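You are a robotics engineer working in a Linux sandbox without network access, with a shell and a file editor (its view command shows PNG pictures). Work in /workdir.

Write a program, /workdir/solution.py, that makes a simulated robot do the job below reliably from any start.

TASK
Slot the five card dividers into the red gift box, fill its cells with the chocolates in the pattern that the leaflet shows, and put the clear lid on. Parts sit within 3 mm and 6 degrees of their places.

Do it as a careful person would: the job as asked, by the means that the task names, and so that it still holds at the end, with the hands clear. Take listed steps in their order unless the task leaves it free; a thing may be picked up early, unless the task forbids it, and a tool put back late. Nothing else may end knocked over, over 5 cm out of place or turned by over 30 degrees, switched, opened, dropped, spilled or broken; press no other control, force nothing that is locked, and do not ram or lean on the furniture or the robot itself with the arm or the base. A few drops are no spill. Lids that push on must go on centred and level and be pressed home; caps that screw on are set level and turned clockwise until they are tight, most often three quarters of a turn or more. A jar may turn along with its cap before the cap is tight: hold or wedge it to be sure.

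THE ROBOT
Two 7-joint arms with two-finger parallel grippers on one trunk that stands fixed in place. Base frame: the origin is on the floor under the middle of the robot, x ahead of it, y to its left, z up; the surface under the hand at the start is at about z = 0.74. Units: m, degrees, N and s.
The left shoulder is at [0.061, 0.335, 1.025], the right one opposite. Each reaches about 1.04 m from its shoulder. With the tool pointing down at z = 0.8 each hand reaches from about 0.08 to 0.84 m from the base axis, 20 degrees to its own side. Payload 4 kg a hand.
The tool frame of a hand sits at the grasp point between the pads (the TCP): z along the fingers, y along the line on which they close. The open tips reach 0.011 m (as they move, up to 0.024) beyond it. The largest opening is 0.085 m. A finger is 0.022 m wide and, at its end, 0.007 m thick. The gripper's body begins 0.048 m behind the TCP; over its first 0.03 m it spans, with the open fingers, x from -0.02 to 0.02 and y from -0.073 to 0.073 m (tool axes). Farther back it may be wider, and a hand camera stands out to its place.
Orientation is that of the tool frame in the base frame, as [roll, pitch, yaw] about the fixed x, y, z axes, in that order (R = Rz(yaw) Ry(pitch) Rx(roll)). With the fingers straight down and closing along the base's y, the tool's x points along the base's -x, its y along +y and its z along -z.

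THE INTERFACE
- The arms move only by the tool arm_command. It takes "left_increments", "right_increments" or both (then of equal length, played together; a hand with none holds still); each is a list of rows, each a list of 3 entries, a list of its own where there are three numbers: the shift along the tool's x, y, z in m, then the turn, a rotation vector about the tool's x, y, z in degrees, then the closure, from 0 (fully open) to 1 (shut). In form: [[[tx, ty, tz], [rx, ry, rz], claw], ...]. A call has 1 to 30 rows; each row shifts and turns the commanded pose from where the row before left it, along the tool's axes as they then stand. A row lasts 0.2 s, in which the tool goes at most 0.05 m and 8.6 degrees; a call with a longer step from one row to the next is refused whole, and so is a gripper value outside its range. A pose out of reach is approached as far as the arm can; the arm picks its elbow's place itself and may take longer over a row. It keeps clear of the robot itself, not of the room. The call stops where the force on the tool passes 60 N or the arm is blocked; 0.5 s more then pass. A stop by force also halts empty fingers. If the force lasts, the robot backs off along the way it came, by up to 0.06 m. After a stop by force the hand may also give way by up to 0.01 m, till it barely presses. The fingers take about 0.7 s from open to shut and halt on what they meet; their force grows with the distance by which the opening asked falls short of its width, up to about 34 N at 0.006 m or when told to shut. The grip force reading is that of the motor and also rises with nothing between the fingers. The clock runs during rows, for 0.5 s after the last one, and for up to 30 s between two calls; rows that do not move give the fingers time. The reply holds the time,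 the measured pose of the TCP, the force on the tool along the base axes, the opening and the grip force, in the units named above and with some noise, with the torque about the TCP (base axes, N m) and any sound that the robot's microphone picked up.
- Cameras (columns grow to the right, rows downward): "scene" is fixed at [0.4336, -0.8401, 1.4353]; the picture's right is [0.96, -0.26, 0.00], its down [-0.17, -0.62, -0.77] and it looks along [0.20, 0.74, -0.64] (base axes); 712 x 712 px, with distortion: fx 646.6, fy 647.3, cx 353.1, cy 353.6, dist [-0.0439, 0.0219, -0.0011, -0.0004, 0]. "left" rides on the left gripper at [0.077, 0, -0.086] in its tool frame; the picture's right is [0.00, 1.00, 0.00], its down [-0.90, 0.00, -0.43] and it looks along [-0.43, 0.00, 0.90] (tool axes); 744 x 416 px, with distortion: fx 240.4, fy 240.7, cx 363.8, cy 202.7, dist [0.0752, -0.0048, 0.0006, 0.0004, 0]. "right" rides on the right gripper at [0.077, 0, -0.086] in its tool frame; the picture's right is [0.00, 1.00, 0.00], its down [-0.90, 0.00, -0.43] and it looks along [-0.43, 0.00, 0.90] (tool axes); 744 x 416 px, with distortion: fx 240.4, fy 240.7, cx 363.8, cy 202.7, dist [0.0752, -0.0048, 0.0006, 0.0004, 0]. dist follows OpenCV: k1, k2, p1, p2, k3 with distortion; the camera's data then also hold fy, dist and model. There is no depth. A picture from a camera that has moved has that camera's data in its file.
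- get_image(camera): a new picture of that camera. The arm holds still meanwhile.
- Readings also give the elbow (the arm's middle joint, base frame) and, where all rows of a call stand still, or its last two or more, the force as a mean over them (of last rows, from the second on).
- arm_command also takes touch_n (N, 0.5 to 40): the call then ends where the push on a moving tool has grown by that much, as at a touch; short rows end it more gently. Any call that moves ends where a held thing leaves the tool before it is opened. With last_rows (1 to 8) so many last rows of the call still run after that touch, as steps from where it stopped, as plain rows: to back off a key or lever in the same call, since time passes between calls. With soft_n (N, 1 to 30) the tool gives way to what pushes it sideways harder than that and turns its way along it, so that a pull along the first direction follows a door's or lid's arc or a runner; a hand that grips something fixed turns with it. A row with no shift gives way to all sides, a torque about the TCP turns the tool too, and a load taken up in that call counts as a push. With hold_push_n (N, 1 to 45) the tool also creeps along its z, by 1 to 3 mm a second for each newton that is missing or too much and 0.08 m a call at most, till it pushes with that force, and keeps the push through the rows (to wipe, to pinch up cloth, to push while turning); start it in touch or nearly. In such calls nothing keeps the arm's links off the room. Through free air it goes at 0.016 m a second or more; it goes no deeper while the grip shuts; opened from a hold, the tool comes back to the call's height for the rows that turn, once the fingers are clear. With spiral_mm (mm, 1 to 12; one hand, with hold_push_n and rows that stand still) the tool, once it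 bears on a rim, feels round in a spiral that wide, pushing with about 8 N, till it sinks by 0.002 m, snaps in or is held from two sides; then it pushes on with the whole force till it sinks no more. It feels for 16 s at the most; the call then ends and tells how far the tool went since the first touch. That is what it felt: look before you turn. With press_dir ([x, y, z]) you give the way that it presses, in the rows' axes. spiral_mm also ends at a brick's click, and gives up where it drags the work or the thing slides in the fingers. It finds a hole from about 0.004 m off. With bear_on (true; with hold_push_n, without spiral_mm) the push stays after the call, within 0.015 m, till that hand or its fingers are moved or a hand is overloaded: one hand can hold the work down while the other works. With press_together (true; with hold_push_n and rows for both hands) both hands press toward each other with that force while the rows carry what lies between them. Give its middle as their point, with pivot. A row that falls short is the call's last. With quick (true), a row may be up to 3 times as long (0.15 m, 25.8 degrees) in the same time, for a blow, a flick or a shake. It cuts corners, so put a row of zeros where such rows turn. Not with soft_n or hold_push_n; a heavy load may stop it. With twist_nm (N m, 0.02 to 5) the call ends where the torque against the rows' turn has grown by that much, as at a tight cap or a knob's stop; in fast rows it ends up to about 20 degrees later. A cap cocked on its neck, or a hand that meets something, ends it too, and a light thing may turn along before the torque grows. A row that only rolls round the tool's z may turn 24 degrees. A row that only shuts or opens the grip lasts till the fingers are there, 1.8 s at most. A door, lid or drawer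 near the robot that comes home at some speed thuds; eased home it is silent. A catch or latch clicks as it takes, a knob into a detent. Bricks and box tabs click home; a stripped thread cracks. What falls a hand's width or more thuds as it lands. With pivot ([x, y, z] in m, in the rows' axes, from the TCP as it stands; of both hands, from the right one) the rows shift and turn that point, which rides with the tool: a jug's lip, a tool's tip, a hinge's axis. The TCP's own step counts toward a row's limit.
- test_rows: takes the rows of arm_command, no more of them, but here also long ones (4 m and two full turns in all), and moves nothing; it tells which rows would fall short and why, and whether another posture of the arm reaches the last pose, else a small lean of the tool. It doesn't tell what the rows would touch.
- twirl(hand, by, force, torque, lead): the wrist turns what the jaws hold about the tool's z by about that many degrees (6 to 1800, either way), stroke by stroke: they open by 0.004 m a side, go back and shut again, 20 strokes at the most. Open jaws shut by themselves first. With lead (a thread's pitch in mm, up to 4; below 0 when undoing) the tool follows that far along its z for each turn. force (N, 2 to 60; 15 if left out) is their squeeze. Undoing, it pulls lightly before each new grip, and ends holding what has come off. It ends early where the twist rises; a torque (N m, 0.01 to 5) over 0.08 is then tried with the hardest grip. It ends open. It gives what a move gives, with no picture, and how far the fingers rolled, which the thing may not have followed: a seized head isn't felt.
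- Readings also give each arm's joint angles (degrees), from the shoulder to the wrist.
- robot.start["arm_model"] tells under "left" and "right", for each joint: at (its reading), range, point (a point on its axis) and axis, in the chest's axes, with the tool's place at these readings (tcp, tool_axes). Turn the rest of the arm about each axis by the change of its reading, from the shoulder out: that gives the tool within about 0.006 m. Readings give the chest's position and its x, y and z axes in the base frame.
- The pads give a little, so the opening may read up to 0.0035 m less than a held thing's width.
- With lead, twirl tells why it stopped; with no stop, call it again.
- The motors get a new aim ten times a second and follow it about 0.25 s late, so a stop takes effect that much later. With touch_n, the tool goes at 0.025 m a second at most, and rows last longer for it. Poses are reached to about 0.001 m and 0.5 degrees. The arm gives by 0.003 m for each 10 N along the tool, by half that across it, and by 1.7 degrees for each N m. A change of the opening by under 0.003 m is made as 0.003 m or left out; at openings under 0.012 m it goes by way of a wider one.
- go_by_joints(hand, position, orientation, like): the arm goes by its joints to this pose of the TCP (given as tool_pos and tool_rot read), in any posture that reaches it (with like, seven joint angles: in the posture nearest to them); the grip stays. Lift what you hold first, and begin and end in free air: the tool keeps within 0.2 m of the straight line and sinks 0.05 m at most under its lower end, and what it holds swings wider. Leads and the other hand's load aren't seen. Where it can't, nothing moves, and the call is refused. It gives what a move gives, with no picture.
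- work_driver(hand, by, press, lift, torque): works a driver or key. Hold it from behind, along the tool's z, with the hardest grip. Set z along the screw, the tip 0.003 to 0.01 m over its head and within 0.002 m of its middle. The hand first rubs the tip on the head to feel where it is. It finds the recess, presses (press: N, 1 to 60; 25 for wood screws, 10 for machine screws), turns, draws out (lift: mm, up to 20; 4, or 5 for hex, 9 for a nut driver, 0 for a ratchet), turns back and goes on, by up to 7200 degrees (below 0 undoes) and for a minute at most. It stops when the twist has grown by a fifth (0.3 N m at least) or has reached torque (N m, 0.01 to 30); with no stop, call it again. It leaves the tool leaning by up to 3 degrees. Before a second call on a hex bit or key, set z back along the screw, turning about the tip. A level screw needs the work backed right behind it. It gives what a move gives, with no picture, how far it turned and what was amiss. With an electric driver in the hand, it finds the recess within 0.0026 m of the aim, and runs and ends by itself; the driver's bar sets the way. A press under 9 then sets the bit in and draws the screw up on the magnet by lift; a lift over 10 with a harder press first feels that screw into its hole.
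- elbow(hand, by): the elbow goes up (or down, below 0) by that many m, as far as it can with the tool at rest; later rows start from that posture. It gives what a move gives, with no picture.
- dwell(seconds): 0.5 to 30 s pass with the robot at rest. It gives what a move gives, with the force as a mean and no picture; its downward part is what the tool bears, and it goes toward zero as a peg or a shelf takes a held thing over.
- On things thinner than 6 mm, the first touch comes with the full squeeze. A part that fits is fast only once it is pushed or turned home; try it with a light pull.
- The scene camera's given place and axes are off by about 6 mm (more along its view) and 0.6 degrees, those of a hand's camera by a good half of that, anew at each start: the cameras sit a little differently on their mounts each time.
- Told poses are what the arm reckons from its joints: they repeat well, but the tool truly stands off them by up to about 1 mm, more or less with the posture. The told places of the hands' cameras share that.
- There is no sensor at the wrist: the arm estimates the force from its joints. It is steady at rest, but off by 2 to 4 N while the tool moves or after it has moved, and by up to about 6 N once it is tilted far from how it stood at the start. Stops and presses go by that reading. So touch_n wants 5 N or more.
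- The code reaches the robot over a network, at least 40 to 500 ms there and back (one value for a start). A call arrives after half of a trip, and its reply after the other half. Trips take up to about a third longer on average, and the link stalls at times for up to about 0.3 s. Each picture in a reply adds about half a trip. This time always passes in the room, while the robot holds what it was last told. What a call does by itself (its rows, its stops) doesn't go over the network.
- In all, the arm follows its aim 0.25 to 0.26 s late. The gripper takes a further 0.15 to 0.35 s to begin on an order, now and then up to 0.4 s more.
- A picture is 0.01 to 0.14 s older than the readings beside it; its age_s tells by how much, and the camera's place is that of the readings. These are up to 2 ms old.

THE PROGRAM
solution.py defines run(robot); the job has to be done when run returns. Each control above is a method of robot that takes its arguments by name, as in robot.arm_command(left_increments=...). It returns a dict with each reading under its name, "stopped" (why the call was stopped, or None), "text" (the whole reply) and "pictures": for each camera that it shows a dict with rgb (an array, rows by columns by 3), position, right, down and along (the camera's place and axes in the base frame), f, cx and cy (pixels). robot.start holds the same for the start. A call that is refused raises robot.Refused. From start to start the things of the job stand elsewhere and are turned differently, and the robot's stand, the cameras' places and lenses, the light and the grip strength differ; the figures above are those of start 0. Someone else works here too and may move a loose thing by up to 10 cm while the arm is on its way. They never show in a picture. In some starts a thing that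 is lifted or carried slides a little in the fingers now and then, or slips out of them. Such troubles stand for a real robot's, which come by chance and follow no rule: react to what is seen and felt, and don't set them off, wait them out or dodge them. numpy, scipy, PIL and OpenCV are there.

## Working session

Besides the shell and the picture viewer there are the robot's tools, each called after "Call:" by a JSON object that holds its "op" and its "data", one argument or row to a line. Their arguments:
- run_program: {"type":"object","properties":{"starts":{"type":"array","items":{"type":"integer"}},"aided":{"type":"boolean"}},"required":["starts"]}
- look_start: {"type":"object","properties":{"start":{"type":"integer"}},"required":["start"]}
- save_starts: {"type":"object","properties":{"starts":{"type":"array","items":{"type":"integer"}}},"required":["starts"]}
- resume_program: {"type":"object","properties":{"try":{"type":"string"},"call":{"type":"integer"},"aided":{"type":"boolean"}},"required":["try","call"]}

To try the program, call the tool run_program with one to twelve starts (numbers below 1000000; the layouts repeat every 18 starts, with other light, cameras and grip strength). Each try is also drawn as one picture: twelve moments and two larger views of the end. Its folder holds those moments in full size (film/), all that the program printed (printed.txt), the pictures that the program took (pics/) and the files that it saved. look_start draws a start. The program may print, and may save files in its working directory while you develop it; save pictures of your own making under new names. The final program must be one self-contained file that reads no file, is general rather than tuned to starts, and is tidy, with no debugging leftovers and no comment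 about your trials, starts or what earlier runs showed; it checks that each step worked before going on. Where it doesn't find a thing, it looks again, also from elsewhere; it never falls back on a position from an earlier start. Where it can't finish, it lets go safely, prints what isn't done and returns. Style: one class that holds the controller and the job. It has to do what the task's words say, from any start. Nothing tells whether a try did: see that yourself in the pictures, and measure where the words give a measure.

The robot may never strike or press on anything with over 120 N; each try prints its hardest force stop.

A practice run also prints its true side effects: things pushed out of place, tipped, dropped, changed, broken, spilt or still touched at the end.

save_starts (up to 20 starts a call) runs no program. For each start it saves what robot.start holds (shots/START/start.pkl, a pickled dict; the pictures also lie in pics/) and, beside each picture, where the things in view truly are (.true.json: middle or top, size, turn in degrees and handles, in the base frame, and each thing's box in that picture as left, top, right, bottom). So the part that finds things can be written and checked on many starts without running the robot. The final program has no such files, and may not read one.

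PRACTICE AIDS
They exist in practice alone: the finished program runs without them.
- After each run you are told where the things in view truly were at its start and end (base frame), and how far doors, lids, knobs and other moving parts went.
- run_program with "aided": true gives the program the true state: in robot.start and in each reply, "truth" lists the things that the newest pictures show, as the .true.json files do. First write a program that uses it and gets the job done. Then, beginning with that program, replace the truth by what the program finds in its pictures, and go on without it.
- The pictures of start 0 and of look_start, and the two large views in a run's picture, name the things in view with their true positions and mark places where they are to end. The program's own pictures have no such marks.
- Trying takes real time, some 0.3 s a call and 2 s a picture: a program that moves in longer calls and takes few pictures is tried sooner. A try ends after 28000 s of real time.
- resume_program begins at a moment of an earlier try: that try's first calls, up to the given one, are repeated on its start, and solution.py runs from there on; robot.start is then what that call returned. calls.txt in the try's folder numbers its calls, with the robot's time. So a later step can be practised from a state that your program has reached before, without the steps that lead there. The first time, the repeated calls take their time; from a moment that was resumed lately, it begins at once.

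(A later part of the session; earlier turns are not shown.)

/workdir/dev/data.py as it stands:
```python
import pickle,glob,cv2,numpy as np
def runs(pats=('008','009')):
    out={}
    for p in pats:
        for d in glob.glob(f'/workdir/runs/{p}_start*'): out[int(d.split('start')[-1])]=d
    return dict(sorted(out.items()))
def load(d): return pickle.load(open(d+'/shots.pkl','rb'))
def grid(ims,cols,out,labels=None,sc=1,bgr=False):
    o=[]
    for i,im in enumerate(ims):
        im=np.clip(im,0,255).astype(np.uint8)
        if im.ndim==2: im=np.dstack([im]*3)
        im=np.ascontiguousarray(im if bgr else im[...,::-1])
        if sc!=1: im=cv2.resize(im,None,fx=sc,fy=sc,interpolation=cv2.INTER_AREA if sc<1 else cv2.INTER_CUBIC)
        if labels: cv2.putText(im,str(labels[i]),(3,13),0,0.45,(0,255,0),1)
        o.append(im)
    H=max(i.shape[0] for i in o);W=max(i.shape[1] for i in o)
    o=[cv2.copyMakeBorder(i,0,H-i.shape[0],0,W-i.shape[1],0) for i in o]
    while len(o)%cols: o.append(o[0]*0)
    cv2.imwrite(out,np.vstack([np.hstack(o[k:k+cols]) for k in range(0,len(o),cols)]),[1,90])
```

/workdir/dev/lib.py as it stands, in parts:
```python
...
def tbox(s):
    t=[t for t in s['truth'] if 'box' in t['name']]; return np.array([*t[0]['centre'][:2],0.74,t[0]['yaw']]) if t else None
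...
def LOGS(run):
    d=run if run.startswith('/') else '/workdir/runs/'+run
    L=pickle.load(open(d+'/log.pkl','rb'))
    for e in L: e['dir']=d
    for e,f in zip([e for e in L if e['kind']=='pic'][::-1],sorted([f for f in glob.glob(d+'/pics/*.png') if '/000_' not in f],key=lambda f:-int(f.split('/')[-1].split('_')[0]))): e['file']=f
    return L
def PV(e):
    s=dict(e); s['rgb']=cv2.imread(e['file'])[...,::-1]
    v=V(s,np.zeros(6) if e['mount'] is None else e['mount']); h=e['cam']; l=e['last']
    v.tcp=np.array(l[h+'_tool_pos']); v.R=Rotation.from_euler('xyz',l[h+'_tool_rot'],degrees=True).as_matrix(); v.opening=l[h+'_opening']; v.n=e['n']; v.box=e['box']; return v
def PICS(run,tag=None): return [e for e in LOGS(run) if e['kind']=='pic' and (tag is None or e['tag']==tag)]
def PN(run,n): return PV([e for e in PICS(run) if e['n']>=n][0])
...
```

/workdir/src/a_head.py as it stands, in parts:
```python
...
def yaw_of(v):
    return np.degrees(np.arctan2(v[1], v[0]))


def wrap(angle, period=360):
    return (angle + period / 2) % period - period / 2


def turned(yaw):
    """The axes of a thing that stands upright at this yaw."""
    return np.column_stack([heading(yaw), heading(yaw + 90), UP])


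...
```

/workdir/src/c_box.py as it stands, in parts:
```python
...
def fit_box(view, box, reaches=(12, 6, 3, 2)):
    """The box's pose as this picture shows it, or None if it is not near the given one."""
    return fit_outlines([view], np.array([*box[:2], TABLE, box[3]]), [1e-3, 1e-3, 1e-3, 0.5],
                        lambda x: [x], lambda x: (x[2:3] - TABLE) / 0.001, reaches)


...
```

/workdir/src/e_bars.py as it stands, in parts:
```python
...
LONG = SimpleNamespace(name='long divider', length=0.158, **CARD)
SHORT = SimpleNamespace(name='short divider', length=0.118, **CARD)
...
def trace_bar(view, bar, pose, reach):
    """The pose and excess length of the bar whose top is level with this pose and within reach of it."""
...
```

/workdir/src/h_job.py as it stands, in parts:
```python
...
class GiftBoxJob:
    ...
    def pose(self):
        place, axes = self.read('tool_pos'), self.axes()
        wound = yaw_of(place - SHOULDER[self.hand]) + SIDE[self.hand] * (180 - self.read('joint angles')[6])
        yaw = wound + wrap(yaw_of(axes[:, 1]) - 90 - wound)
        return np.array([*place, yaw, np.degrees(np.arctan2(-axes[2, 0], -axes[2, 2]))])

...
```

```bash
cd /workdir; sed -n 330,630p src/h_job.py
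```

```text
                self.lower(home - 0.01, bar.press, step=0.001)
                note('pressed', bar.name, (self.pose()[2] - home) * 1e3, self.read('ft_force'))
                self.jaws(bar.jaws[0])
                self.rise()
                return True
            self.rise()
        return False

    def put_back(self, bar, pose, hold):
        rest = self.carry_pose(pose, hold)
        if rest is not None:
            self.travel(raised(rest, rest[2] + 0.03))
            self.settle(raised(rest, rest[2] + 0.03))
            self.lower(rest[2] - 0.003)
            self.jaws(bar.jaws[0])
            self.rise()

    def bar_in_place(self, bar, slot):
        """Looks at a slot from above; gives whether its bar sits well, and where a bar is seen there."""
        self.jaws(FULL_OPENING)
        view = self.look()
        if bar is not RIBBON and not self.see_box(view):    # a lid that is on hides the box's outline
            view = self.look(raised(self.stance(self.slot_pose(bar, slot)[:3]), HOVER))
        goal = self.slot_pose(bar, slot)
        seen = trace_bar(view, bar, goal, 0.008)
        note('after', bar.name, seen and np.append((seen.pose - goal)[:3] @ turned(goal[3]) * 1e3, (seen.pose - goal)[3]), seen and seen.whole, seen and seen.excess * 1e3)
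        if seen is None:
            return False, None
        miss = abs(seen.pose - goal)
        return miss[:2].max() < 0.003 and miss[3] < 3 and seen.excess < 0.005, seen.pose

    def fit_bar(self, bar, slot):
        """Takes a bar and puts it into its slot, until it is seen to sit there."""
        hint = None
        for _ in range(5):
            hint, hold = self.take_bar(bar, slot, hint)
            if not self.slot_in(bar, slot, hold) and self.holds(bar.jaws[1]):
                self.put_back(bar, hint, hold)
                continue
            sits, hint = self.bar_in_place(bar, slot)
            if sits:
                return
        raise RuntimeError(f'the {bar.name} would not go home')

    # ------------------------------------------------------------ chocolates

    def lid(self):
        poses = [pose for pose in rough_bars(self.overview(), RIBBON)
                 if beyond(self.box, BOX_FLANGE, pose) > 0.03 and not behind_sheet(self.leaflet, pose[:3])]
        return poses[0] if poses else None

    def hand_for(self, *points):
        """The hand that gets to all these points with the least lean."""
        def cost(hand):
            poses = [self.stance(point, hand) for point in points]
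            leans = [60 if pose is None else abs(pose[4]) for pose in poses]
            return max(leans) + 40 * (poses[0] is None) + 8 * (hand != self.hand)
        return min(SIDE, key=cost)

    def examine(self, kind, point):
        """The chocolate at about this point, from two close pictures; None if there is none."""
        pose = self.stance(point)
        if pose is None:
            return None
        self.jaws(FULL_OPENING)
        pose = backed(pose, HOVER - pose[2])
        views = [self.look(pose + [*(side * heading(pose[3] + 90)), 0, 0]) for side in (0.045, -0.045)]
        chocolate = fit_chocolate(views, kind, point)
        chocolate.views = views
        note('examine', kind, point, chocolate.middle * 1e3, chocolate.axis, chocolate.score)
        return chocolate if chocolate.score > LEAST_SCORE[kind] and abs(chocolate.middle[2] - TABLE - 0.02) < 0.02 else None

    def find_chocolate(self, kind, cell, hint):
        def spot(views):
            lid = self.lid()
            return [found.middle for found in rough_chocolates(views) if found.kind == kind
                    and (lid is None or beyond(lid, LID_SIZE, found.middle) > 0)]

        for point in self.search(spot, 'right', hint):
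            self.use(self.hand_for(point, cell))
            if chocolate := self.examine(kind, point):
                return chocolate
        raise RuntimeError(f'no more {kind} chocolates were found')

    def over_cell(self, cell, tilt, held):
        """The pose from which a chocolate, held at this point of the tool, drops into the cell."""
        now, poses = self.pose()[3], []
        for turn in range(0, 360, 15):
            axes = tool_axes(self.box[3] + turn, tilt)
            z = TABLE + BOX_RIM + 0.0012 - tip_reach(PINCH) * axes[2, 2] + FINGER_WIDTH / 2 * abs(axes[2, 0])
            pose = reachable(self.hand, np.array([*(cell - axes @ held)[:2], z, self.box[3] + turn, tilt]))
            if pose is not None:
                poses.append((abs(wrap(turn - 45, 90)) + abs(pose[3] - now) / 12, pose))
        return min(poses, key=lambda found: found[0])[1] if poses else None

    def chocolate_grip(self, chocolate, cell):
        """The pose to take a chocolate in, and the tilt to set it down in if it cannot go straight to its cell."""
        middle, axis, now = chocolate.middle, chocolate.axis, self.pose()[3]
        under = TIPS_UNDER_MIDDLE[chocolate.kind]
        room = room_plan(chocolate.views, middle[2] - under, self.lid())
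        upright, grips = axis[2] > np.cos(np.radians(20)), []
        for tilt in range(-35, 26, 5) if upright else range(-60, 31, 5):
            direct = upright and abs(tilt) <= 20 and self.over_cell(cell, tilt, UP * 0.02) is not None
            for yaw in yaw_of(axis) + np.arange(0, 360, 10):
                axes = tool_axes(yaw, tilt)
                pose = reachable(self.hand, hand_pose(middle + under * axes[:, 2], yaw, tilt, PINCH))
                if pose is None:
                    continue
                put = np.clip(tilt + np.degrees(np.arctan2(axis @ heading(yaw), axis[2])), -62, 30)
                lean = np.degrees(np.arccos(np.clip((tool_axes(yaw, put) @ axes.T @ axis)[2], -1, 1)))
                cost = abs(tilt) / 10 if direct else 2.5 + (abs(tilt) + abs(put)) / 100 + lean / 20
                if lean > 35:
                    cost, put = 7 + abs(tilt) / 30, tilt
                cost += 10 * ramp(abs(axis @ axes[:, 1]), 0.3, 0.6)
                cost += 800 * crowding(room, self.leaflet, pose, hand_shape(WIDE), 0.005) + abs(pose[3] - now) / 300
                grips.append((cost, pose, None if direct else put))
        note('grip', *min(grips, key=lambda grip: grip[0]) if grips else '')
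        return min(grips, key=lambda grip: grip[0])[1:] if grips else (None, None)

    def take_chocolate(self, chocolate, grip, opening=WIDE):
        """Lifts a chocolate; gives the place of its middle in the tool's frame, or None."""
        self.jaws(opening)
        self.travel(raised(grip, grip[2] + 0.03))
        if self.lower(grip[2]):
            note('touch', (self.pose()[2] - grip[2]) * 1e3)
            self.shift(UP * 0.002)
        if self.pose()[2] < grip[2] + 0.011:
            self.jaws(SQUEEZE)
        held = (chocolate.middle - self.pose()[:3]) @ self.axes() * [1, 0, 1]
        note('gripped', self.read('opening') * 1e3, held * 1e3)
        if not self.holds(PINCH):
            self.jaws(opening)
        self.rise()
        return held if self.holds(PINCH) else None

    def set_down(self, held, tilt, cell):
        """Puts the held chocolate on a free spot from which it is easy to get to its cell."""
        room = room_plan(self.overview(), TABLE + 0.005, self.lid())
        spots = np.dstack([PLAN, np.full(room.shape, TABLE + MIDDLE)])[::12, ::12].reshape(-1, 3)
        spots = spots[(room_at(room, spots) > 0.045) & (beyond(self.box, BOX_FLANGE, spots) > 0.05)]
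        bringer, now, shape = self.hand_for(cell), self.pose(), hand_shape(WIDE)
        spots = spots[abs(np.linalg.norm((spots - SHOULDER[bringer])[:, :2], axis=1) - 0.5) < 0.17]
        for spot in sorted(spots, key=lambda spot: np.linalg.norm(spot - now[:3]) + np.linalg.norm(spot - cell)):
            poses = [reachable(self.hand, np.array([*(spot - tool_axes(yaw, tilt) @ held), yaw, tilt]))
                     for yaw in range(0, 360, 20)]
            poses = [pose for pose in poses if pose is not None and crowding(room, self.leaflet, pose, shape, 0.02) == 0]
            if not poses:
                continue
            pose = min(poses, key=lambda pose: abs(pose[3] - now[3]))
            view = self.look(backed(pose, 0.09))
            if not self.holds(PINCH):
                return None
            rgb, clear = colours_at(view, spot + lattice(0.024, 0.003, np.eye(3)[:2])[:, None])
            note('stage', pose, np.sum(clear * (likeness(rgb, 'wood') < 0.5)), clear.mean())
            if np.sum(clear * (likeness(rgb, 'wood') < 0.5)) < 25:
                self.travel(raised(pose, pose[2] + 0.025))
                if self.lower(pose[2] - 0.006):
                    note('touch', (self.pose()[2] - pose[2]) * 1e3)
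                    self.shift(UP * 0.001)
                self.jaws(WIDE)
                self.rise()
                return spot
        raise RuntimeError('there is no free spot to set a chocolate down on')

    def drop_in(self, index, held):
        """Lets the held chocolate go just over its cell, unless something is in the way there."""
        for _ in range(4):
            pose = self.over_cell(in_box(self.box, CELLS[index]), round(self.pose()[4] / 5) * 5, held)
            if pose is None or not self.holds(PINCH):
                return
            pose = self.approach(pose)
            if pose is not None and self.holds(PINCH):
                if self.lower(pose[2]):
                    note('touch', (self.pose()[2] - pose[2]) * 1e3)
                    self.shift(UP * 0.0015)
                if self.pose()[2] < pose[2] + 0.004:
                    note('release', index, (self.pose() - pose) * [1e3, 1e3, 1e3, 1, 1], pose[4])
                    self.jaws(self.read('opening') + 0.0025)
                    self.jaws(PINCH + 0.007)
                self.rise()
                return

    def bring(self, index, hint):
        """Brings a chocolate to an empty cell; gives where it is if it got only part of the way."""
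        cell = in_box(self.box, CELLS[index])
        for _ in range(8):
            chocolate = self.find_chocolate(self.leaflet.pattern[index], cell, hint)
            grip, put = self.chocolate_grip(chocolate, cell)
            held = None if grip is None else self.take_chocolate(chocolate, grip)
            hint = None if grip is None else chocolate.middle
            if held is not None and put is not None:
                hint = self.set_down(held, put, cell)
            elif held is not None:
                self.drop_in(index, held)
                return self.set_down(held, grip[4], cell) if self.holds(PINCH) else None
        return hint

    def crown_pose(self, point, across, opening):
        """The pose with the fingertips on the dividers about a point, closing along the given yaw."""
        self.use(self.hand_for(point))
        tips, now = np.append(point[:2], TABLE + LONG.seat), self.pose()[3]
        poses = [reachable(self.hand, hand_pose(tips, across + turn, tilt, opening))
                 for tilt in range(-30, 26, 5) for turn in (90, -90)]
        return min((pose for pose in poses if pose is not None),
                   key=lambda pose: abs(pose[4]) + abs(pose[3] - now) / 100, default=None)

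    def centre(self, chocolate, cell):
        """Straddles the top of a chocolate and pushes it to the middle of its cell, without a squeeze."""
        way, opening = (cell - chocolate.middle) * [1, 1, 0], CROWN[chocolate.kind] + 2 * PLAY
        pose = self.crown_pose(chocolate.middle, yaw_of(way), opening)
        self.jaws(opening)
        if pose is None or (pose := self.approach(pose)) is None:
            return
        self.lower(pose[2] - 0.002, step=0.003)
        note('centre', (self.pose() - pose) * [1e3, 1e3, 1e3, 1, 1], pose[4])
        pose[2] = max(pose[2] + 0.002, self.pose()[2] + 0.0015)
        self.move(pose)
        pose[:3] += way + PLAY * unit(way)
        self.move(pose, step=0.002)
        note('pushed', (self.pose() - pose) * [1e3, 1e3, 1e3, 1, 1], self.read('ft_force'))
        self.rise()

    def take_out(self, chocolate, cell):
        """Lifts a chocolate out of a cell by its top, and gives where it was set down."""
        grip = self.crown_pose(chocolate.middle, self.box[3] + 90 * np.random.randint(2), 0.033)
        held = None if grip is None else self.take_chocolate(chocolate, grip - [0, 0, 0.002, 0, 0], 0.033)
        return None if held is None else self.set_down(held, grip[4], cell)

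    def look_into(self, index):
        """The middle of a cell's floor, and the chocolate that is seen in it."""
        self.jaws(FULL_OPENING)
        for _ in range(4):
            cell = in_box(self.box, CELLS[index])
            view = self.look(self.view_of(cell))
            if self.see_box(view) and np.linalg.norm(in_box(self.box, CELLS[index]) - cell) < 0.015:
                cell = in_box(self.box, CELLS[index])
                return cell, cell_content(view, cell)
        raise RuntimeError('the cells could not be seen')

    def fill_cell(self, index):
        """Works on a cell till its chocolate stands in the middle of it; true if it did so already."""
        kind, hint = self.leaflet.pattern[index], None
        for steps in range(12):
            cell, content = self.look_into(index)
            note('cell', index, kind, content and (content.kind, content.upright), content and (content.middle - cell)[:2] @ turned(self.box[3])[:2, :2] * 1e3)
            if content is None:
                hint = self.bring(index, hint)
            elif content.kind != kind or not content.upright:
                spot = self.take_out(content, cell)
                hint = spot if content.kind == kind else None
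            elif np.linalg.norm((content.middle - cell)[:2]) > 0.0017 + 0.0003 * self.pushes[index] + 0.0005 * (steps == 0):
                self.pushes[index] += 1
                self.centre(content, cell)
            else:
                return steps == 0
        raise RuntimeError(f'a {kind} chocolate could not be put into its cell')

    def fill_box(self):
        """Goes through the cells until a whole round finds nothing left to do."""
        order = sorted(range(len(CELLS)), key=lambda index: list(BODY).index(self.leaflet.pattern[index]))
        for _ in range(5):
            if all([self.fill_cell(index) for index in order]):
                return
        raise RuntimeError('the chocolates would not stay in their places')

    # ------------------------------------------------------------ the whole

    def work(self):
        self.use('left')
        for bar, slot in SLOTS:
            self.fit_bar(bar, slot)
        self.to_do.remove('the dividers')
        self.read_pattern()
        self.fill_box()
        self.to_do.remove('the chocolates')
        self.fit_bar(RIBBON, (0, 0, 90))
        self.to_do.remove('the lid')
        self.park()

    def let_go(self):
        """Lowers whatever the working hand holds till it rests, opens, and goes clear."""
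        if self.holds(float(self.read('opening'))):
            self.lower(TABLE + 0.026)
            self.jaws(self.read('opening') + 0.01)
        self.rise()
        self.park()


def run(robot):
    job = GiftBoxJob(robot)
    try:
        job.work()
    except (RuntimeError, robot.Refused) as trouble:
        print(f"Not done: {', '.join(job.to_do) or 'moving the hand clear'}, because {trouble}.")
        with suppress(RuntimeError, robot.Refused):
            job.let_go()
```

```bash
cd /workdir; cat src/g_plan.py src/e_bars.py; sed -n 1,200p dev/lib.py
```

```text
# ---------------------------------------------------------------- what a hand can do
# A hand's pose is (x, y, z, yaw, tilt) of its tool point.

def hand_pose(tips, yaw, tilt, opening):
    """The pose that puts the middle between the fingertips at this point."""
    return np.array([*(tips - tip_reach(opening) * tool_axes(yaw, tilt)[:, 2]), yaw, tilt])


def raised(pose, z):
    return np.array([*pose[:2], max(pose[2], z), *pose[3:]])


def backed(pose, by):
    """The pose, drawn back along its fingers."""
    return pose - [*(by * tool_axes(*pose[3:])[:, 2]), 0, 0]


def arm_line(hand, pose):
    """From the shoulder to the wrist."""
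    return pose[:3] - HAND * tool_axes(*pose[3:])[:, 2] - SHOULDER[hand]


def reachable(hand, pose, stretch=0.0):
    """The pose, with its yaw wound the way the wrist gets there; None if the arm cannot take it."""
    line = arm_line(hand, pose)
    span = np.linalg.norm(line)
    roll = wrap(pose[3] - yaw_of(line) - 180)
    if not 0.34 < span < 0.716 + stretch or not -150 < -roll * SIDE[hand] < 165 or abs(roll) + abs(pose[4]) > 200:
        return None
    along = (UPPER_ARM ** 2 - FOREARM ** 2 + span ** 2) / (2 * span)
    elbow = unit(line) * along + unit(UP - line * line[2] / span ** 2) * np.sqrt(UPPER_ARM ** 2 - along ** 2)
    if unit(line - elbow) @ tool_axes(*pose[3:])[:, 2] < np.cos(np.radians(100)):
        return None
    return np.array([*pose[:3], yaw_of(line) + 180 * SIDE[hand] + roll, pose[4]])


def within_reach(hand, pose):
    """The pose, drawn toward the shoulder or pushed from it as far as the arm needs."""
    line = arm_line(hand, pose)
    level = np.sqrt(np.clip(line @ line, 0.33 ** 2, 0.73 ** 2) - line[2] ** 2)
    return pose + [*(unit(line[:2]) * level - line[:2]), 0, 0, 0]


def way_rows(hand, start, axes, goal, claw, step):
    """The rows that lead a hand straight to the goal, from a pose at which its axes are these."""
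    for count in range(1, 400):
        poses = [within_reach(hand, pose) for pose in np.linspace(start, goal, count + 1)[1:]]
        places = [start[:3]] + [pose[:3] for pose in poses]
        frames = np.array([axes] + [tool_axes(*pose[3:]) for pose in poses])
        shifts = np.einsum('nij,ni->nj', frames[:-1], np.diff(places, axis=0))
        turns = Rotation.from_matrix(frames[:-1].transpose(0, 2, 1) @ frames[1:]).as_rotvec(degrees=True)
        if (np.linalg.norm(shifts, axis=1).max() < step and np.linalg.norm(turns, axis=1).max() < 8.4
                and abs(goal[3] - start[3]) < 9 * count):
            break
    return [[shift, turn, claw] for shift, turn in zip(shifts.tolist(), turns.tolist())]


def hand_shape(opening):
    """Points on the outside of a hand, in its own frame."""
    tip, gap = tip_reach(opening), opening / 2
    rings = [(0.011, (gap + 0.001, gap + 0.007), tip), (0.011, (gap + 0.011,), tip - 0.02),
             (0.012, (gap + 0.016,), tip - 0.038), (0.02, (0, 0.035, 0.07), -0.048),
             (0.04, (0, 0.04), -0.09), (0.045, (0, 0.04), -0.13), (0.045, (0, 0.04), -0.17)]
    points = [(sx * x, sy * y, z) for x, ys, z in rings for y in ys for sx in (-1, 0, 1) for sy in (-1, 1)]
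    return np.array(points + list(product([0.1], (-0.025, 0, 0.025), (-0.078, -0.11))))


def room_plan(views, z, lid):
    """How far each place at height z is from anything that stands there (below zero inside it)."""
    points = np.dstack([PLAN, np.full(PLAN.shape[:2], z)])
    free = dark = 0
    for view in views:
        rgb, clear = colours_at(view, points)
        free = np.maximum(free, clear * (likeness(rgb, 'wood') + likeness(rgb, 'marble') * (z > TABLE + SLAB + 0.003)))
        dark = np.maximum(dark, cv2.morphologyEx(np.float32(clear * likeness(rgb, 'dark')), cv2.MORPH_OPEN, disc(5)))
    free = cv2.medianBlur(np.uint8((free > 0.5) & (dark < 0.8)), 3)
    if lid is not None:
        free[beyond(lid, LID_SIZE, points) < 0] = 0
    return (cv2.distanceTransform(free, cv2.DIST_L2, 3) - cv2.distanceTransform(1 - free, cv2.DIST_L2, 3)) * PLAN_STEP


def room_at(room, points):
    return sample(room, ((points[..., :2] - PLAN[0, 0]) / PLAN_STEP).reshape(-1, 1, 2)).reshape(points.shape[:-1])


def crowding(room, leaflet, pose, shape, margin):
    """How far the low parts of a hand come inside the margin round other things, or any into the leaflet."""
    points = shape @ tool_axes(*pose[3:]).T + pose[:3]
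    low = points[points[:, 2] < TABLE + CLUTTER]
    along, behind, height = ((points - leaflet.foot[:3]) @ turned(leaflet.foot[3])).T
    into_sheet = (behind - SHEET_LEAN * height + 0.008)[abs(along) < leaflet.half + 0.04]
    lack = np.maximum(margin - room_at(room, low), 0) if len(low) else np.zeros(1)
    return (lack.max() + lack.mean()) / 2 + 5 * into_sheet.max(initial=0)
# ---------------------------------------------------------------- dividers and the lid's ribbon

# A bar's top and seat are the heights of its top where it lies ready and where it belongs;
# the fingertips go to bite below its top, opened to the first of its jaws.
CARD = dict(colour='yellow', blend=(1, 1, -1.2), width=0.002, depth=0.016,
            top=0.024, seat=0.020, bite=0.007, jaws=(0.014, 0.002), stand_off=0.06, press=5)
LONG = SimpleNamespace(name='long divider', length=0.158, **CARD)
SHORT = SimpleNamespace(name='short divider', length=0.118, **CARD)
RIBBON = SimpleNamespace(name='lid', length=0.131, colour='pink', blend=(1, -1, 0), width=0.0105, depth=0.0,
                         top=0.031, seat=0.035, bite=-0.002, jaws=(0.055, 0.032), stand_off=0.08, press=15)
SLOTS = [(LONG, (0, y, 0)) for y in (0.02, -0.02)] + [(SHORT, (x, 0, 90)) for x in (0, 0.04, -0.04)]
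LID_SIZE = np.array([0.0655, 0.0855])


def rough_bars(views, bar):
    """The poses of the long, narrow patches of this bar's colour and length, the likeliest first."""
    found = []
    for view in views:
        plan = plan_of([view], bar.colour, TABLE + bar.top - bar.depth / 3)[0]
        patches = cv2.morphologyEx(np.uint8(plan > 0.4), cv2.MORPH_CLOSE, np.ones((4, 4)))
        _, labels, stats, _ = cv2.connectedComponentsWithStats(patches)
        for label in 1 + np.flatnonzero(stats[1:, cv2.CC_STAT_AREA] > 50):
            places = PLAN[labels == label]
            axes = np.linalg.svd(places - places.mean(0), full_matrices=False)[2]
            spread = places @ axes.T
            length, width = np.ptp(spread, axis=0)
            if abs(length - bar.length) < 0.018 and width < 0.02 + 3 * bar.width:
                middle = [(spread[:, 0].min() + spread[:, 0].max()) / 2, spread[:, 1].mean()] @ axes
                pose = np.array([*middle, TABLE + bar.top, yaw_of(axes[0])])
                found.append((unit(pose[:3] - view.eye)[2] + 10 * abs(length - bar.length), *pose))
    return [np.array(pose) for _, *pose in sorted(found)]


def trace_bar(view, bar, pose, reach):
    """The pose and excess length of the bar whose top is level with this pose and within reach of it."""
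    step = 0.0004
    along = np.arange(-bar.length / 2 - 0.03, bar.length / 2 + 0.03, step)
    for reach in (reach, 0.002, 0.002):
        across = lattice(reach + bar.width / 2 + 0.001, step, np.eye(1))[:, 0]
        grid = np.dstack([*np.meshgrid(along, across), np.zeros((len(across), len(along)))])
        rgb, clear = colours_at(view, in_box(pose, grid))
        strip = rgb @ PURPLE * (-1 if bar.colour == 'yellow' else 1)
        strip = cv2.blur(strip - np.maximum(strip[:2].mean(0), strip[-2:].mean(0)), (3, 1))
        peak, in_sight = strip.max(0), clear.min(0) > 0.9
        used = (peak > max(15, np.percentile(peak, 80) / 2)) & in_sight
        if used.sum() * step < 0.25 * bar.length:
            return None
        weights = np.maximum(strip - peak / 2, 0)[:, used]
        middles = across @ weights / weights.sum(0)
        offset, slope = least_squares(lambda x: x[0] + x[1] * along[used] - middles, [np.median(middles), 0],
                                      loss='cauchy', f_scale=0.0005).x
        pose = np.append(in_box(pose, [0, offset, 0]), pose[3] + np.degrees(slope))

    core = abs(across) < bar.width / 2
    lit = strip[core].mean(0) > np.median(peak[used]) / 3
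    lit = np.flatnonzero(cv2.morphologyEx(np.uint8(lit), cv2.MORPH_OPEN, np.ones(15)))
    if len(lit) == 0:
        return None
    rise = np.gradient(gaussian_filter1d(rgb[core].mean(0) @ bar.blend, 1.0))
    ends, free = np.zeros(2), np.zeros(2, bool)
    for side, (end, out) in enumerate(((lit[0], -1), (lit[-1], 1))):
        near = np.clip(end + out * np.arange(-16, 6), 0, len(along) - 1)
        fall = np.maximum(-out * rise[near], 0) + 1e-9
        fall = np.maximum(fall - 0.6 * fall.max(), 0) * (abs(near - near[fall.argmax()]) < 5)
        ends[side], free[side] = np.average(along[near], weights=fall), clear[len(across) // 2, near[-1]] > 0.9
    eye = (view.eye - pose[:3]) @ turned(pose[3])
    weights = free / np.hypot(ends - eye[0], eye[2]) ** 4
    if not free.any():
        return None
    middle = np.average(ends + [bar.length / 2, -bar.length / 2], weights=weights)
    return SimpleNamespace(pose=np.append(in_box(pose, [middle, 0, 0]), pose[3]), whole=free.all(),
                           excess=np.ptp(ends) - bar.length)
import sys,glob; sys.path.insert(0,'/workdir/dev')
from data import *
exec(''.join(open(f).read() for f in sorted(glob.glob('/workdir/src/*.py'))))
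def V(s,mount=np.zeros(6)):
    h=s['cam']; l=s['last']
    v=make_view(s,np.array(l[h+'_tool_pos']),Rotation.from_euler('xyz',l[h+'_tool_rot'],degrees=True).as_matrix(),l[h+'_opening'],mount); v.tag=s.get('tag'); v.truth=s.get('truth'); return v
def tbox(s):
    t=[t for t in s['truth'] if 'box' in t['name']]; return np.array([*t[0]['centre'][:2],0.74,t[0]['yaw']]) if t else None
def berr(b,t): return None if b is None else np.round([*(b[:3]-t[:3])*1e3,wrap(b[3]-t[3],180)],1)
np.set_printoptions(suppress=True,linewidth=200)
def LOGS(run):
    d=run if run.startswith('/') else '/workdir/runs/'+run
    L=pickle.load(open(d+'/log.pkl','rb'))
    for e in L: e['dir']=d
    for e,f in zip([e for e in L if e['kind']=='pic'][::-1],sorted([f for f in glob.glob(d+'/pics/*.png') if '/000_' not in f],key=lambda f:-int(f.split('/')[-1].split('_')[0]))): e['file']=f
    return L
def PV(e):
    s=dict(e); s['rgb']=cv2.imread(e['file'])[...,::-1]
    v=V(s,np.zeros(6) if e['mount'] is None else e['mount']); h=e['cam']; l=e['last']
    v.tcp=np.array(l[h+'_tool_pos']); v.R=Rotation.from_euler('xyz',l[h+'_tool_rot'],degrees=True).as_matrix(); v.opening=l[h+'_opening']; v.n=e['n']; v.box=e['box']; return v
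def PICS(run,tag=None): return [e for e in LOGS(run) if e['kind']=='pic' and (tag is None or e['tag']==tag)]
def PN(run,n): return PV([e for e in PICS(run) if e['n']>=n][0])
def show(run,ns,cols=3,sc=0.8,crop=None,mask=False):
    ims=[];lab=[]
    for n in ns:
        v=PN(run,n); im=v.rgb.copy()
        if mask: im[cv2.morphologyEx(v.clear,cv2.MORPH_GRADIENT,np.ones((2,2)))>0]=(0,255,255)
        ims.append(im if crop is None else im[crop[1]:crop[3],crop[0]:crop[2]]); lab.append('%d %s'%(v.n,v.tag))
    grid(ims,cols,'/workdir/v/a.jpg',lab,sc)

NOTES=[]
def note(*a): NOTES.append(a)
def cells(items,cols=6,sc=1.3,half=0.04):
    """Top-down close-ups of (run, n, cell index) with the fitted content."""
    ims=[];lab=[]
    for run,n,i in items:
        v=PN(run,n); b=fit_box(v,v.box); b=v.box if b is None else b; k=int(half/0.0004)
        g=np.dstack([*np.meshgrid(np.arange(-k,k)*0.0004,-np.arange(-k,k)*0.0004),np.full((2*k,2*k),MIDDLE)])+CELLS[i]
        im=np.ascontiguousarray(colours_at(v,in_box(b,g))[0]); c=cell_content(v,in_box(b,CELLS[i])); cv2.drawMarker(im,(k,k),(0,255,0),cv2.MARKER_CROSS,8)
        if c: o=(c.middle-in_box(b,CELLS[i]))@turned(b[3])/0.0004; cv2.circle(im,(int(k+o[0]),int(k-o[1])),34,(0,255,255) if c.upright else (255,0,0),1)
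        ims.append(im); lab.append('%s %d %s'%(run[9:],v.n,[round(float(x),2) for x in NOTES[-1] if not isinstance(x,str)]))
    grid(ims,cols,'/workdir/v/a.jpg',lab,sc)
def exams(run):
    """(kind, note args, two views) of each examine call."""
    P=[];out=[]
    for e in LOGS(run):
        if e['kind']=='pic' and e['tag']=='examine': P.append(e)
        if e['kind']=='note' and e['args'][0]=='examine': out.append((e['args'][1],e['args'],P[-2:]))
    return out
def closeup(v,p,half=0.028):
    s=unit(p-v.eye); a=unit(np.cross(v.axes[:,1],s)); k=np.arange(-100,100)*half/100
    return np.ascontiguousarray(colours_at(v,p+np.dstack(np.meshgrid(k,k))@np.array([a,np.cross(s,a)]))[0])
```

```bash
cd /workdir; cat dev/rep.py | head -40; for r in 020_start0 020_start1 020_start2; do echo == $r; grep -n -E "held|seat|pressed|after|bite|lying" runs/$r/notes.txt | head -60 | cut -c1-170 | grep -v "long"; done | head -120
```

```text
"""Short report of what was out of the ordinary in runs."""
import sys,pickle,numpy as np,glob
for run in sorted(sum([glob.glob('/workdir/runs/'+r+'*') for r in sys.argv[1:]],[])):
    L=[e for e in pickle.load(open(run+'/log.pkl','rb'))]; N=[e for e in L if e['kind']=='note']; print('==',run.split('/')[-1])
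    first=[];rel=False;final={};out=[]
    for e in N:
        a=e['args']; k=a[0]; odd=False
        if k in('STOPPED','TEXT','touch','stage'): odd=True
        if k=='FAILED': out.append('%d FAILED %s'%(e['n'],' | '.join(l.strip().split(' in ')[-1] for l in a[1].splitlines() if 'File' in l or 'Error' in l)))
        if k.startswith('END'): out.append(e['line'])
        if k=='seat': odd=abs(a[2])>1.5
        if k=='held': odd=a[2] is None or np.abs(a[2]).max()>2 or (a[3] and abs(a[4])>5)
        if k=='lying': odd=a[2] is None
        if k=='after': odd=a[2] is None or np.abs(a[2]).max()>1.5 or a[4]>3.5
        if k=='examine': odd=a[4][2]<0.99 and a[5]>0.15
        if k=='gripped': odd=not 23.5<a[1]<28.5
        if k=='grip': odd=len(a)<2 or a[1]>4.5
        if k=='release': rel=True
        if k=='cell':
            ok=a[3] and a[3][0]==a[2] and a[3][1]; odd=(a[3] is not None or rel) and not ok
            if ok: final[a[1]]=np.linalg.norm(a[4])
            if ok and rel: first.append('%s%.1f'%(a[2][0],np.linalg.norm(a[4])))
            rel=False
        if k=='TEXT' and sum('TEXT' in o for o in out)>2: odd=False
        if odd: out.append('%d %s'%(e['n'],e['line'][:130]))
    print('\n'.join(out if len(out)<26 else out[:22]+['...']+out[-3:])); print('drops',' '.join(first),'| pushes',sum(e['args'][0]=='pushed' for e in N),'| worst final %.1f'%max(final.values(),default=0),'| surveys',sum(e.get('tag')=='survey' for e in L)//3)
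== 020_start0
15:63 lying short divider [589.1, 330.3, 764.0, 81.4] True 2.3
16:65 lying short divider [588.4, 329.8, 764.0, 81.1] True 0.539
17:71 bite short divider 2.4 [0.6, 0.3, 0.8, 81.1, 0.0]
18:78 held short divider [0.396, -1.121, 0.0, -0.897] True 4.7
19:80 seat short divider 14.7 [0.6, -1.0, -3.2]
20:86 held short divider [0.18, 1.341, 0.0, 0.056] True 9.7
21:90 seat short divider 13.2 [-1.1, -1.1, 1.2]
22:93 held short divider [-0.401, -0.385, 0.0, -0.005] True 9.7
23:95 seat short divider 2.5 [-0.1, -1.8, -0.2]
24:96 pressed short divider 2.2 [-0.2, -1.2, -0.7]
25:100 after short divider [0.491, -0.066, 0.0, -0.393] True 0.397
26:102 lying short divider [524.6, 339.3, 764.0, 80.6] True 1.2
27:104 lying short divider [524.5, 338.9, 764.0, 80.8] True 1.2
28:110 bite short divider 2.4 [0.5, 0.3, 0.8, 80.8, 0.0]
29:114 held short divider [-0.433, -0.915, 0.0, -0.64] True 4.5
30:116 seat short divider 16.8 [-0.4, -0.4, 0.7]
31:122 held short divider [0.201, -0.189, 0.0, -0.013] True 5.2
32:127 seat short divider 16.1 [1.2, -0.7, 0.7]
33:131 held short divider [-0.182, 0.448, 0.0, 0.127] True 5.8
34:133 seat short divider -1.2 [2.0, -1.4, 0.2]
35:134 pressed short divider -1.3 [1.2, -1.0, -0.9]
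36:138 after short divider [0.099, -0.202, 0.0, 0.12] True 0.576
37:140 lying short divider [491.8, 344.6, 764.0, 80.0] True 1.2
38:142 lying short divider [492.4, 344.0, 764.0, 80.2] True 2.2
39:147 bite short divider 2.4 [0.5, 0.3, 0.8, 80.2, 0.0]
40:151 held short divider [0.798, -0.508, 0.0, -0.758] True 5.0
41:153 seat short divider -1.3 [-0.4, 0.5, 3.3]
42:154 pressed short divider -1.2 [0.2, 0.2, -0.3]
43:158 after short divider [0.429, -0.355, 0.0, 0.196] True 0.356
== 020_start1
15:63 lying short divider [679.5, 378.0, 764.0, 70.7] True 1.3
16:67 bite short divider 2.3 [0.7, 0.4, 0.8, 70.7, 0.0]
17:73 held short divider [0.327, -0.129, 0.0, -0.669] True 1.6
18:77 seat short divider -0.154 [1.4, -2.4, 4.4]
19:78 pressed short divider -0.054 [1.8, -2.3, 2.7]
20:82 after short divider [0.166, 0.57, 0.0, 0.499] True 0.473
21:84 lying short divider [708.9, 367.4, 764.0, 70.5] True 1.9
22:86 lying short divider [708.9, 366.9, 764.0, 70.4] True 2.3
23:91 bite short divider 2.3 [0.7, 0.4, 0.8, 70.4, 0.0]
24:97 held short divider [0.098, 1.468, 0.0, -0.759] True 1.7
25:99 seat short divider -0.306 [0.6, 0.2, 1.8]
26:100 pressed short divider -0.306 [0.4, 0.1, 2.6]
27:104 after short divider [0.386, -0.142, 0.0, -0.055] True 0.746
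28:106 lying short divider [768.9, 344.3, 764.0, 69.8] True 2.8
29:108 lying short divider [769.8, 346.1, 764.0, 69.8] True 1.4
30:113 bite short divider 2.3 [0.8, 0.3, 0.8, 69.8, 0.0]
31:118 held short divider [-0.916, -0.383, 0.0, -0.904] True 3.5
32:122 seat short divider 15.1 [1.3, -0.5, 0.7]
33:128 held short divider [-0.21, 0.128, 0.0, 0.057] True 1.4
34:130 seat short divider -0.956 [1.5, -3.0, 4.9]
35:131 pressed short divider -0.956 [1.2, -2.9, 3.6]
36:135 after short divider [0.482, -0.082, 0.0, -0.153] True 0.376
217:630 lying lid [860.9, 119.5, 771.0, 84.2] True 1.1
218:632 lying lid [861.1, 119.1, 771.0, 84.1] True 0.765
219:638 bite lid 31.9 [0.9, 0.1, 0.8, 174.1, -21.0]
220:642 held lid [-0.444, -0.392, 0.0, 0.272] True 1.9
221:646 seat lid -0.602 [2.7, -1.9, 3.6]
222:647 pressed lid -0.702 [2.1, -2.3, 3.9]
223:651 after lid [-1.115, -0.925, 0.0, -0.148] True 0.743
== 020_start2
13:66 lying short divider [590.5, 260.7, 764.0, 111.7] True 0.657
14:74 bite short divider 2.4 [0.6, 0.3, 0.8, 111.7, 0.0]
15:81 held short divider [-1.05, -1.203, 0.0, 0.006] True 2.4
16:83 seat short divider 16.6 [1.3, -0.3, 0.4]
17:88 held short divider [0.2, 2.0, 0.0, 0.0] True 5.1
18:90 seat short divider 14.4 [1.7, -0.1, -0.5]
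19:94 held short divider [0.494, -0.375, 0.0, -0.147] True 6.9
20:97 seat short divider 2.1 [0.2, -1.2, 0.5]
21:98 pressed short divider 2.9 [0.0, -1.2, 1.3]
22:102 after short divider [0.017, 0.525, 0.0, -0.156] True 0.508
23:104 lying short divider [560.4, 249.0, 764.0, 111.8] True 0.737
24:108 bite short divider 2.4 [0.6, 0.2, 0.8, 291.8, 0.0]
25:114 held short divider None None None
26:116 seat short divider -0.587 [-0.2, 0.1, 3.4]
27:117 pressed short divider -0.487 [0.2, 0.1, 1.5]
28:121 after short divider [-0.464, 0.055, 0.0, 0.445] True 0.397
29:123 lying short divider [648.7, 284.4, 764.0, 111.8] True 1.2
30:125 lying short divider [648.7, 284.4, 764.0, 111.8] True 1.2
31:129 bite short divider 2.4 [0.6, 0.3, 0.8, 111.8, 0.0]
32:134 held short divider [-0.614, -1.419, 0.0, 0.408] True 3.3
33:136 held short divider [-0.003, 0.112, 0.0, 0.001] True 3.5
34:140 seat short divider -0.535 [0.1, -1.0, 2.2]
35:141 pressed short divider -0.535 [0.0, -0.6, -0.2]
36:145 after short divider [0.425, 0.056, 0.0, 0.364] True 0.629
201:645 lying lid [846.8, 158.1, 771.0, 92.5] True 0.73
202:647 lying lid [846.9, 158.1, 771.0, 92.5] True 0.518
203:655 bite lid 32.1 [0.8, 0.2, 0.8, 182.5, -18.0]
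204:660 held lid [-0.482, -0.579, 0.0, -0.07] True 2.1
205:662 seat lid -0.573 [1.0, -1.1, 3.1]
206:663 pressed lid -0.673 [0.8, -1.5, 1.1]
207:667 after lid [0.202, -0.115, 0.0, 0.293] True 0.63
```

```bash
cd /workdir/dev; cat > t22.py <<'E'
from lib import *
import sys
for run in sys.argv[1:]:
    L=LOGS(run); print('==',run)
    for i,e in enumerate(L):
        if e['kind']=='note' and e['args'][0]=='held' and e['args'][1]!='lid':
            p=[x for x in L[:i] if x['kind']=='pic'][-1]; v=PV(p)
            tb=tbox(p); b=fit_box(v,v.box)
            bar=LONG if 'long' in e['args'][1] else SHORT
            ds=[t for t in p['truth'] if 'divider' in t['name']]
            if not ds: print('none'); continue
            d=max(ds,key=lambda t:t['centre'][2])
            c=np.array(d['centre']); pose=np.array([*c[:2],c[2]+0.008,d['yaw']])
            if abs(wrap(pose[3]-yaw_of(v.R[:,0]),180))>45: pose[3]+=90
            pose[3]=yaw_of(v.R[:,0])+wrap(pose[3]-yaw_of(v.R[:,0]),180)
            zass=v.tcp[2]
            seen=trace_bar(v,bar,pose,0.006)
            nxt=[x for x in L[i:] if x['kind']=='note' and x['args'][0] in('seat','held')][1]
            print(p['n'],bar.name[:5],'tcp-in-bar',np.round((v.tcp-pose[:3])@turned(pose[3])*1e3,1),'tilt',d.get('tilt'),'seen-true',seen and np.round(np.append((seen.pose-pose)[:3]@turned(pose[3])*1e3,(seen.pose-pose)[3]),1),seen and round(seen.excess*1e3,1),'box err',None if b is None or tb is None else np.round(np.append((b[:3]-tb[:3])@turned(pose[3])*1e3,wrap(b[3]-tb[3],180)),1),nxt['args'][0],np.round(nxt['args'][2],1) if nxt['args'][0]=='seat' else '')
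E
python t22.py 020_start0 020_start1 020_start2 020_start13; python - <<'E'
import sys; sys.path.insert(0,'/workdir/dev')
from lib import *
p=[e for e in PICS('020_start0') if e['n']>=77][0]; print([t for t in p['truth'] if 'divider' in t['name']][:3])
E
```

```text
== 020_start0
29 long  tcp-in-bar [-1.1 -0.8 16.6] tilt 1 seen-true [-0.4 -0.6  0.  -0.4] 3.6 box err [-0.2 -0.5  0.3 -0.8] seat -0.2
54 long  tcp-in-bar [-0.8 -0.4 17.5] tilt 1 seen-true [-0.2 -0.3  0.  -1. ] 2.5 box err [ 0.1 -0.2 -0.1 -0.6] seat 0.0
78 short tcp-in-bar [ 0.7 -0.5 17.5] tilt 1 seen-true [ 2.4  0.1  0.  -0.5] 5.0 box err [ 0.9  0.3  0.8 -0.5] seat 14.7
86 short tcp-in-bar [ 1.  -1.  16.7] tilt 4 seen-true [ 1.6 -0.3  0.  -0.4] 9.0 box err [ 1.  -0.6  0.8 -0.6] seat 13.2
93 short tcp-in-bar [ 0.6 -0.5 16.9] tilt 4 seen-true [ 1.5 -0.2  0.  -0.4] 9.2 box err [ 0.8 -0.6  0.7 -0.6] seat 2.5
114 short tcp-in-bar [ 1.6 -0.7 16.2] tilt 0 seen-true [ 2.5 -0.2  0.  -1.2] 3.7 box err [-0.2 -0.4  0.3 -0.5] seat 16.8
122 short tcp-in-bar [ 1.6 -0.4 16.9] tilt 0 seen-true [ 2.5  0.3  0.  -0.5] 5.2 box err [ 0.1 -0.3  0.8 -0.6] seat 16.1
131 short tcp-in-bar [ 1.9 -0.8 16.3] tilt 1 seen-true [ 2.5 -0.3  0.  -0.3] 5.1 box err [-0.2 -0.3  0.8 -0.5] seat -1.2
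151 short tcp-in-bar [ 0.7 -0.6 16.9] tilt 1 seen-true [ 2.1 -0.1  0.  -0.5] 5.2 box err [ 0.6 -0.3  0.9 -0.5] seat -1.3
== 020_start1
29 long  tcp-in-bar [-0.7 -0.9 15.7] tilt 1 seen-true [-0.9 -0.5  0.  -0.9] 2.4 box err [-1.  -0.7 -0.  -1. ] seat -0.1
54 long  tcp-in-bar [-8.4 -0.3 19.5] tilt 1 seen-true [-0.9 -0.1  0.  -0.2] 2.4 box err [-1.  -0.3 -0.5 -0.9] seat 0.2
73 short tcp-in-bar [-0.2 -0.7 18.2] tilt 0 seen-true [ 0.5 -0.2  0.  -0.8] 2.2 box err [ 0.5 -0.3  0.5 -0.1] seat -0.2
97 short tcp-in-bar [ 1.3 -0.9 17.8] tilt 0 seen-true [ 0.6 -0.2  0.  -0.9] 2.1 box err [ 0.3 -0.1  0.3 -0.2] seat -0.3
118 short tcp-in-bar [ 0.3 -0.7 15.6] tilt 0 seen-true [ 0.5 -0.7  0.  -0.9] 2.3 box err [ 1.3 -0.2  1.  -0.1] seat 15.1
128 short tcp-in-bar [-0.1 -0.5 16.6] tilt 1 seen-true [-0.5 -0.5  0.  -1.2] 1.3 box err [ 0.7 -0.5  0.7 -0.9] seat -1.0
== 020_start2
28 long  tcp-in-bar [-0.8  0.6 17.1] tilt 1 seen-true [-0.3  0.4  0.   0.3] 2.0 box err [-0.5  0.1  0.2 -0.1] seat -0.1
54 long  tcp-in-bar [-0.1  0.2 17.5] tilt 1 seen-true [-0.1  0.4  0.   0.3] 2.9 box err [-0.6  0.5  0.2  0.3] seat -0.1
81 short tcp-in-bar [-1.3  0.7 17.6] tilt 0 seen-true [ 0.1 -0.2  0.  -0.1] 2.2 box err [-0.9 -1.   0.4  0.4] seat 16.6
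88 short tcp-in-bar [-0.4  0.4 18. ] tilt 2 seen-true [-1.1 -0.3  0.   0.1] 5.4 box err [-0.8 -0.9  0.4  0.4] seat 14.4
94 short tcp-in-bar [-0.5  0.1 17.3] tilt 3 seen-true [-0.6 -0.1  0.   0.5] 6.4 box err [-0.7 -0.6  0.4  0.4] seat 2.1
114 short tcp-in-bar [ 0.8 -0.  17.7] tilt 1 seen-true None None box err [ 0.5 -0.1  0.5  0.4] seat -0.6
134 short tcp-in-bar [-0.9  0.2 17.6] tilt 0 seen-true [ 0.3 -0.4  0.  -0.2] 3.6 box err [-1.3 -0.3  0.3  0.3] held 
136 short tcp-in-bar [-0.5  0.4 16.5] tilt 0 seen-true [ 0.8 -0.1  0.   0.3] 2.6 box err [-1.1 -0.2  0.3  0.3] seat -0.5
== 020_start13
23 long  tcp-in-bar [ 0.3  0.  17.7] tilt 1 seen-true [ 0.5 -0.   0.   0. ] 3.4 box err [ 0.4  0.2  0.  -0.1] seat -0.0
45 long  tcp-in-bar [ 1.2 -0.1 17.4] tilt 0 seen-true [ 0.8  0.   0.  -0.1] 3.4 box err [ 1.2 -0.1  0.2  0. ] seat -0.4
67 short tcp-in-bar [-0.6  0.6 17.9] tilt 0 seen-true [-0.2  0.7  0.   0. ] 2.2 box err [ 0.3  0.8  0.5 -0. ] seat -0.8
91 short tcp-in-bar [ 0.1  1.1 17.6] tilt 0 seen-true [0.1 0.7 0.  0. ] 2.5 box err [0.3 0.2 0.3 0. ] seat -0.5
111 short tcp-in-bar [ 0.3  0.3 18.2] tilt 0 seen-true [-0.3  0.3  0.   0.5] 2.9 box err [ 0.3  0.7  0.9 -0. ] seat -1.0
[{'name': 'long card divider', 'centre': [0.579, 0.057, 0.752], 'size': [0.158, 0.002, 0.016], 'yaw': -180.0, 'tilt': 0, 'foot_top_z': [0.744, 0.76]}, {'name': 'long card divider', 'centre': [0.579, 0.017, 0.752], 'size': [0.158, 0.002, 0.016], 'yaw': -180.0, 'tilt': 0, 'foot_top_z': [0.744, 0.76]}, {'name': 'short card divider', 'centre': [0.493, 0.345, 0.756], 'size': [0.118, 0.002, 0.016], 'yaw': -98.0, 'tilt': 0, 'foot_top_z': [0.748, 0.764]}]
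```

```bash
cd /workdir/dev; python - <<'E'
from lib import *
ims=[];lab=[]
for run,n in [('020_start0',78),('020_start0',114),('020_start2',81),('020_start2',114),('020_start1',118),('020_start13',67)]:
    v=PN(run,n); 
    ims.append(v.rgb[:, 364-110:364+110].copy()); lab.append('%s %d'%(run[4:],n))
grid(ims,6,'/workdir/v/a.jpg',lab,1.35)
E
```

```text
(no output)
```

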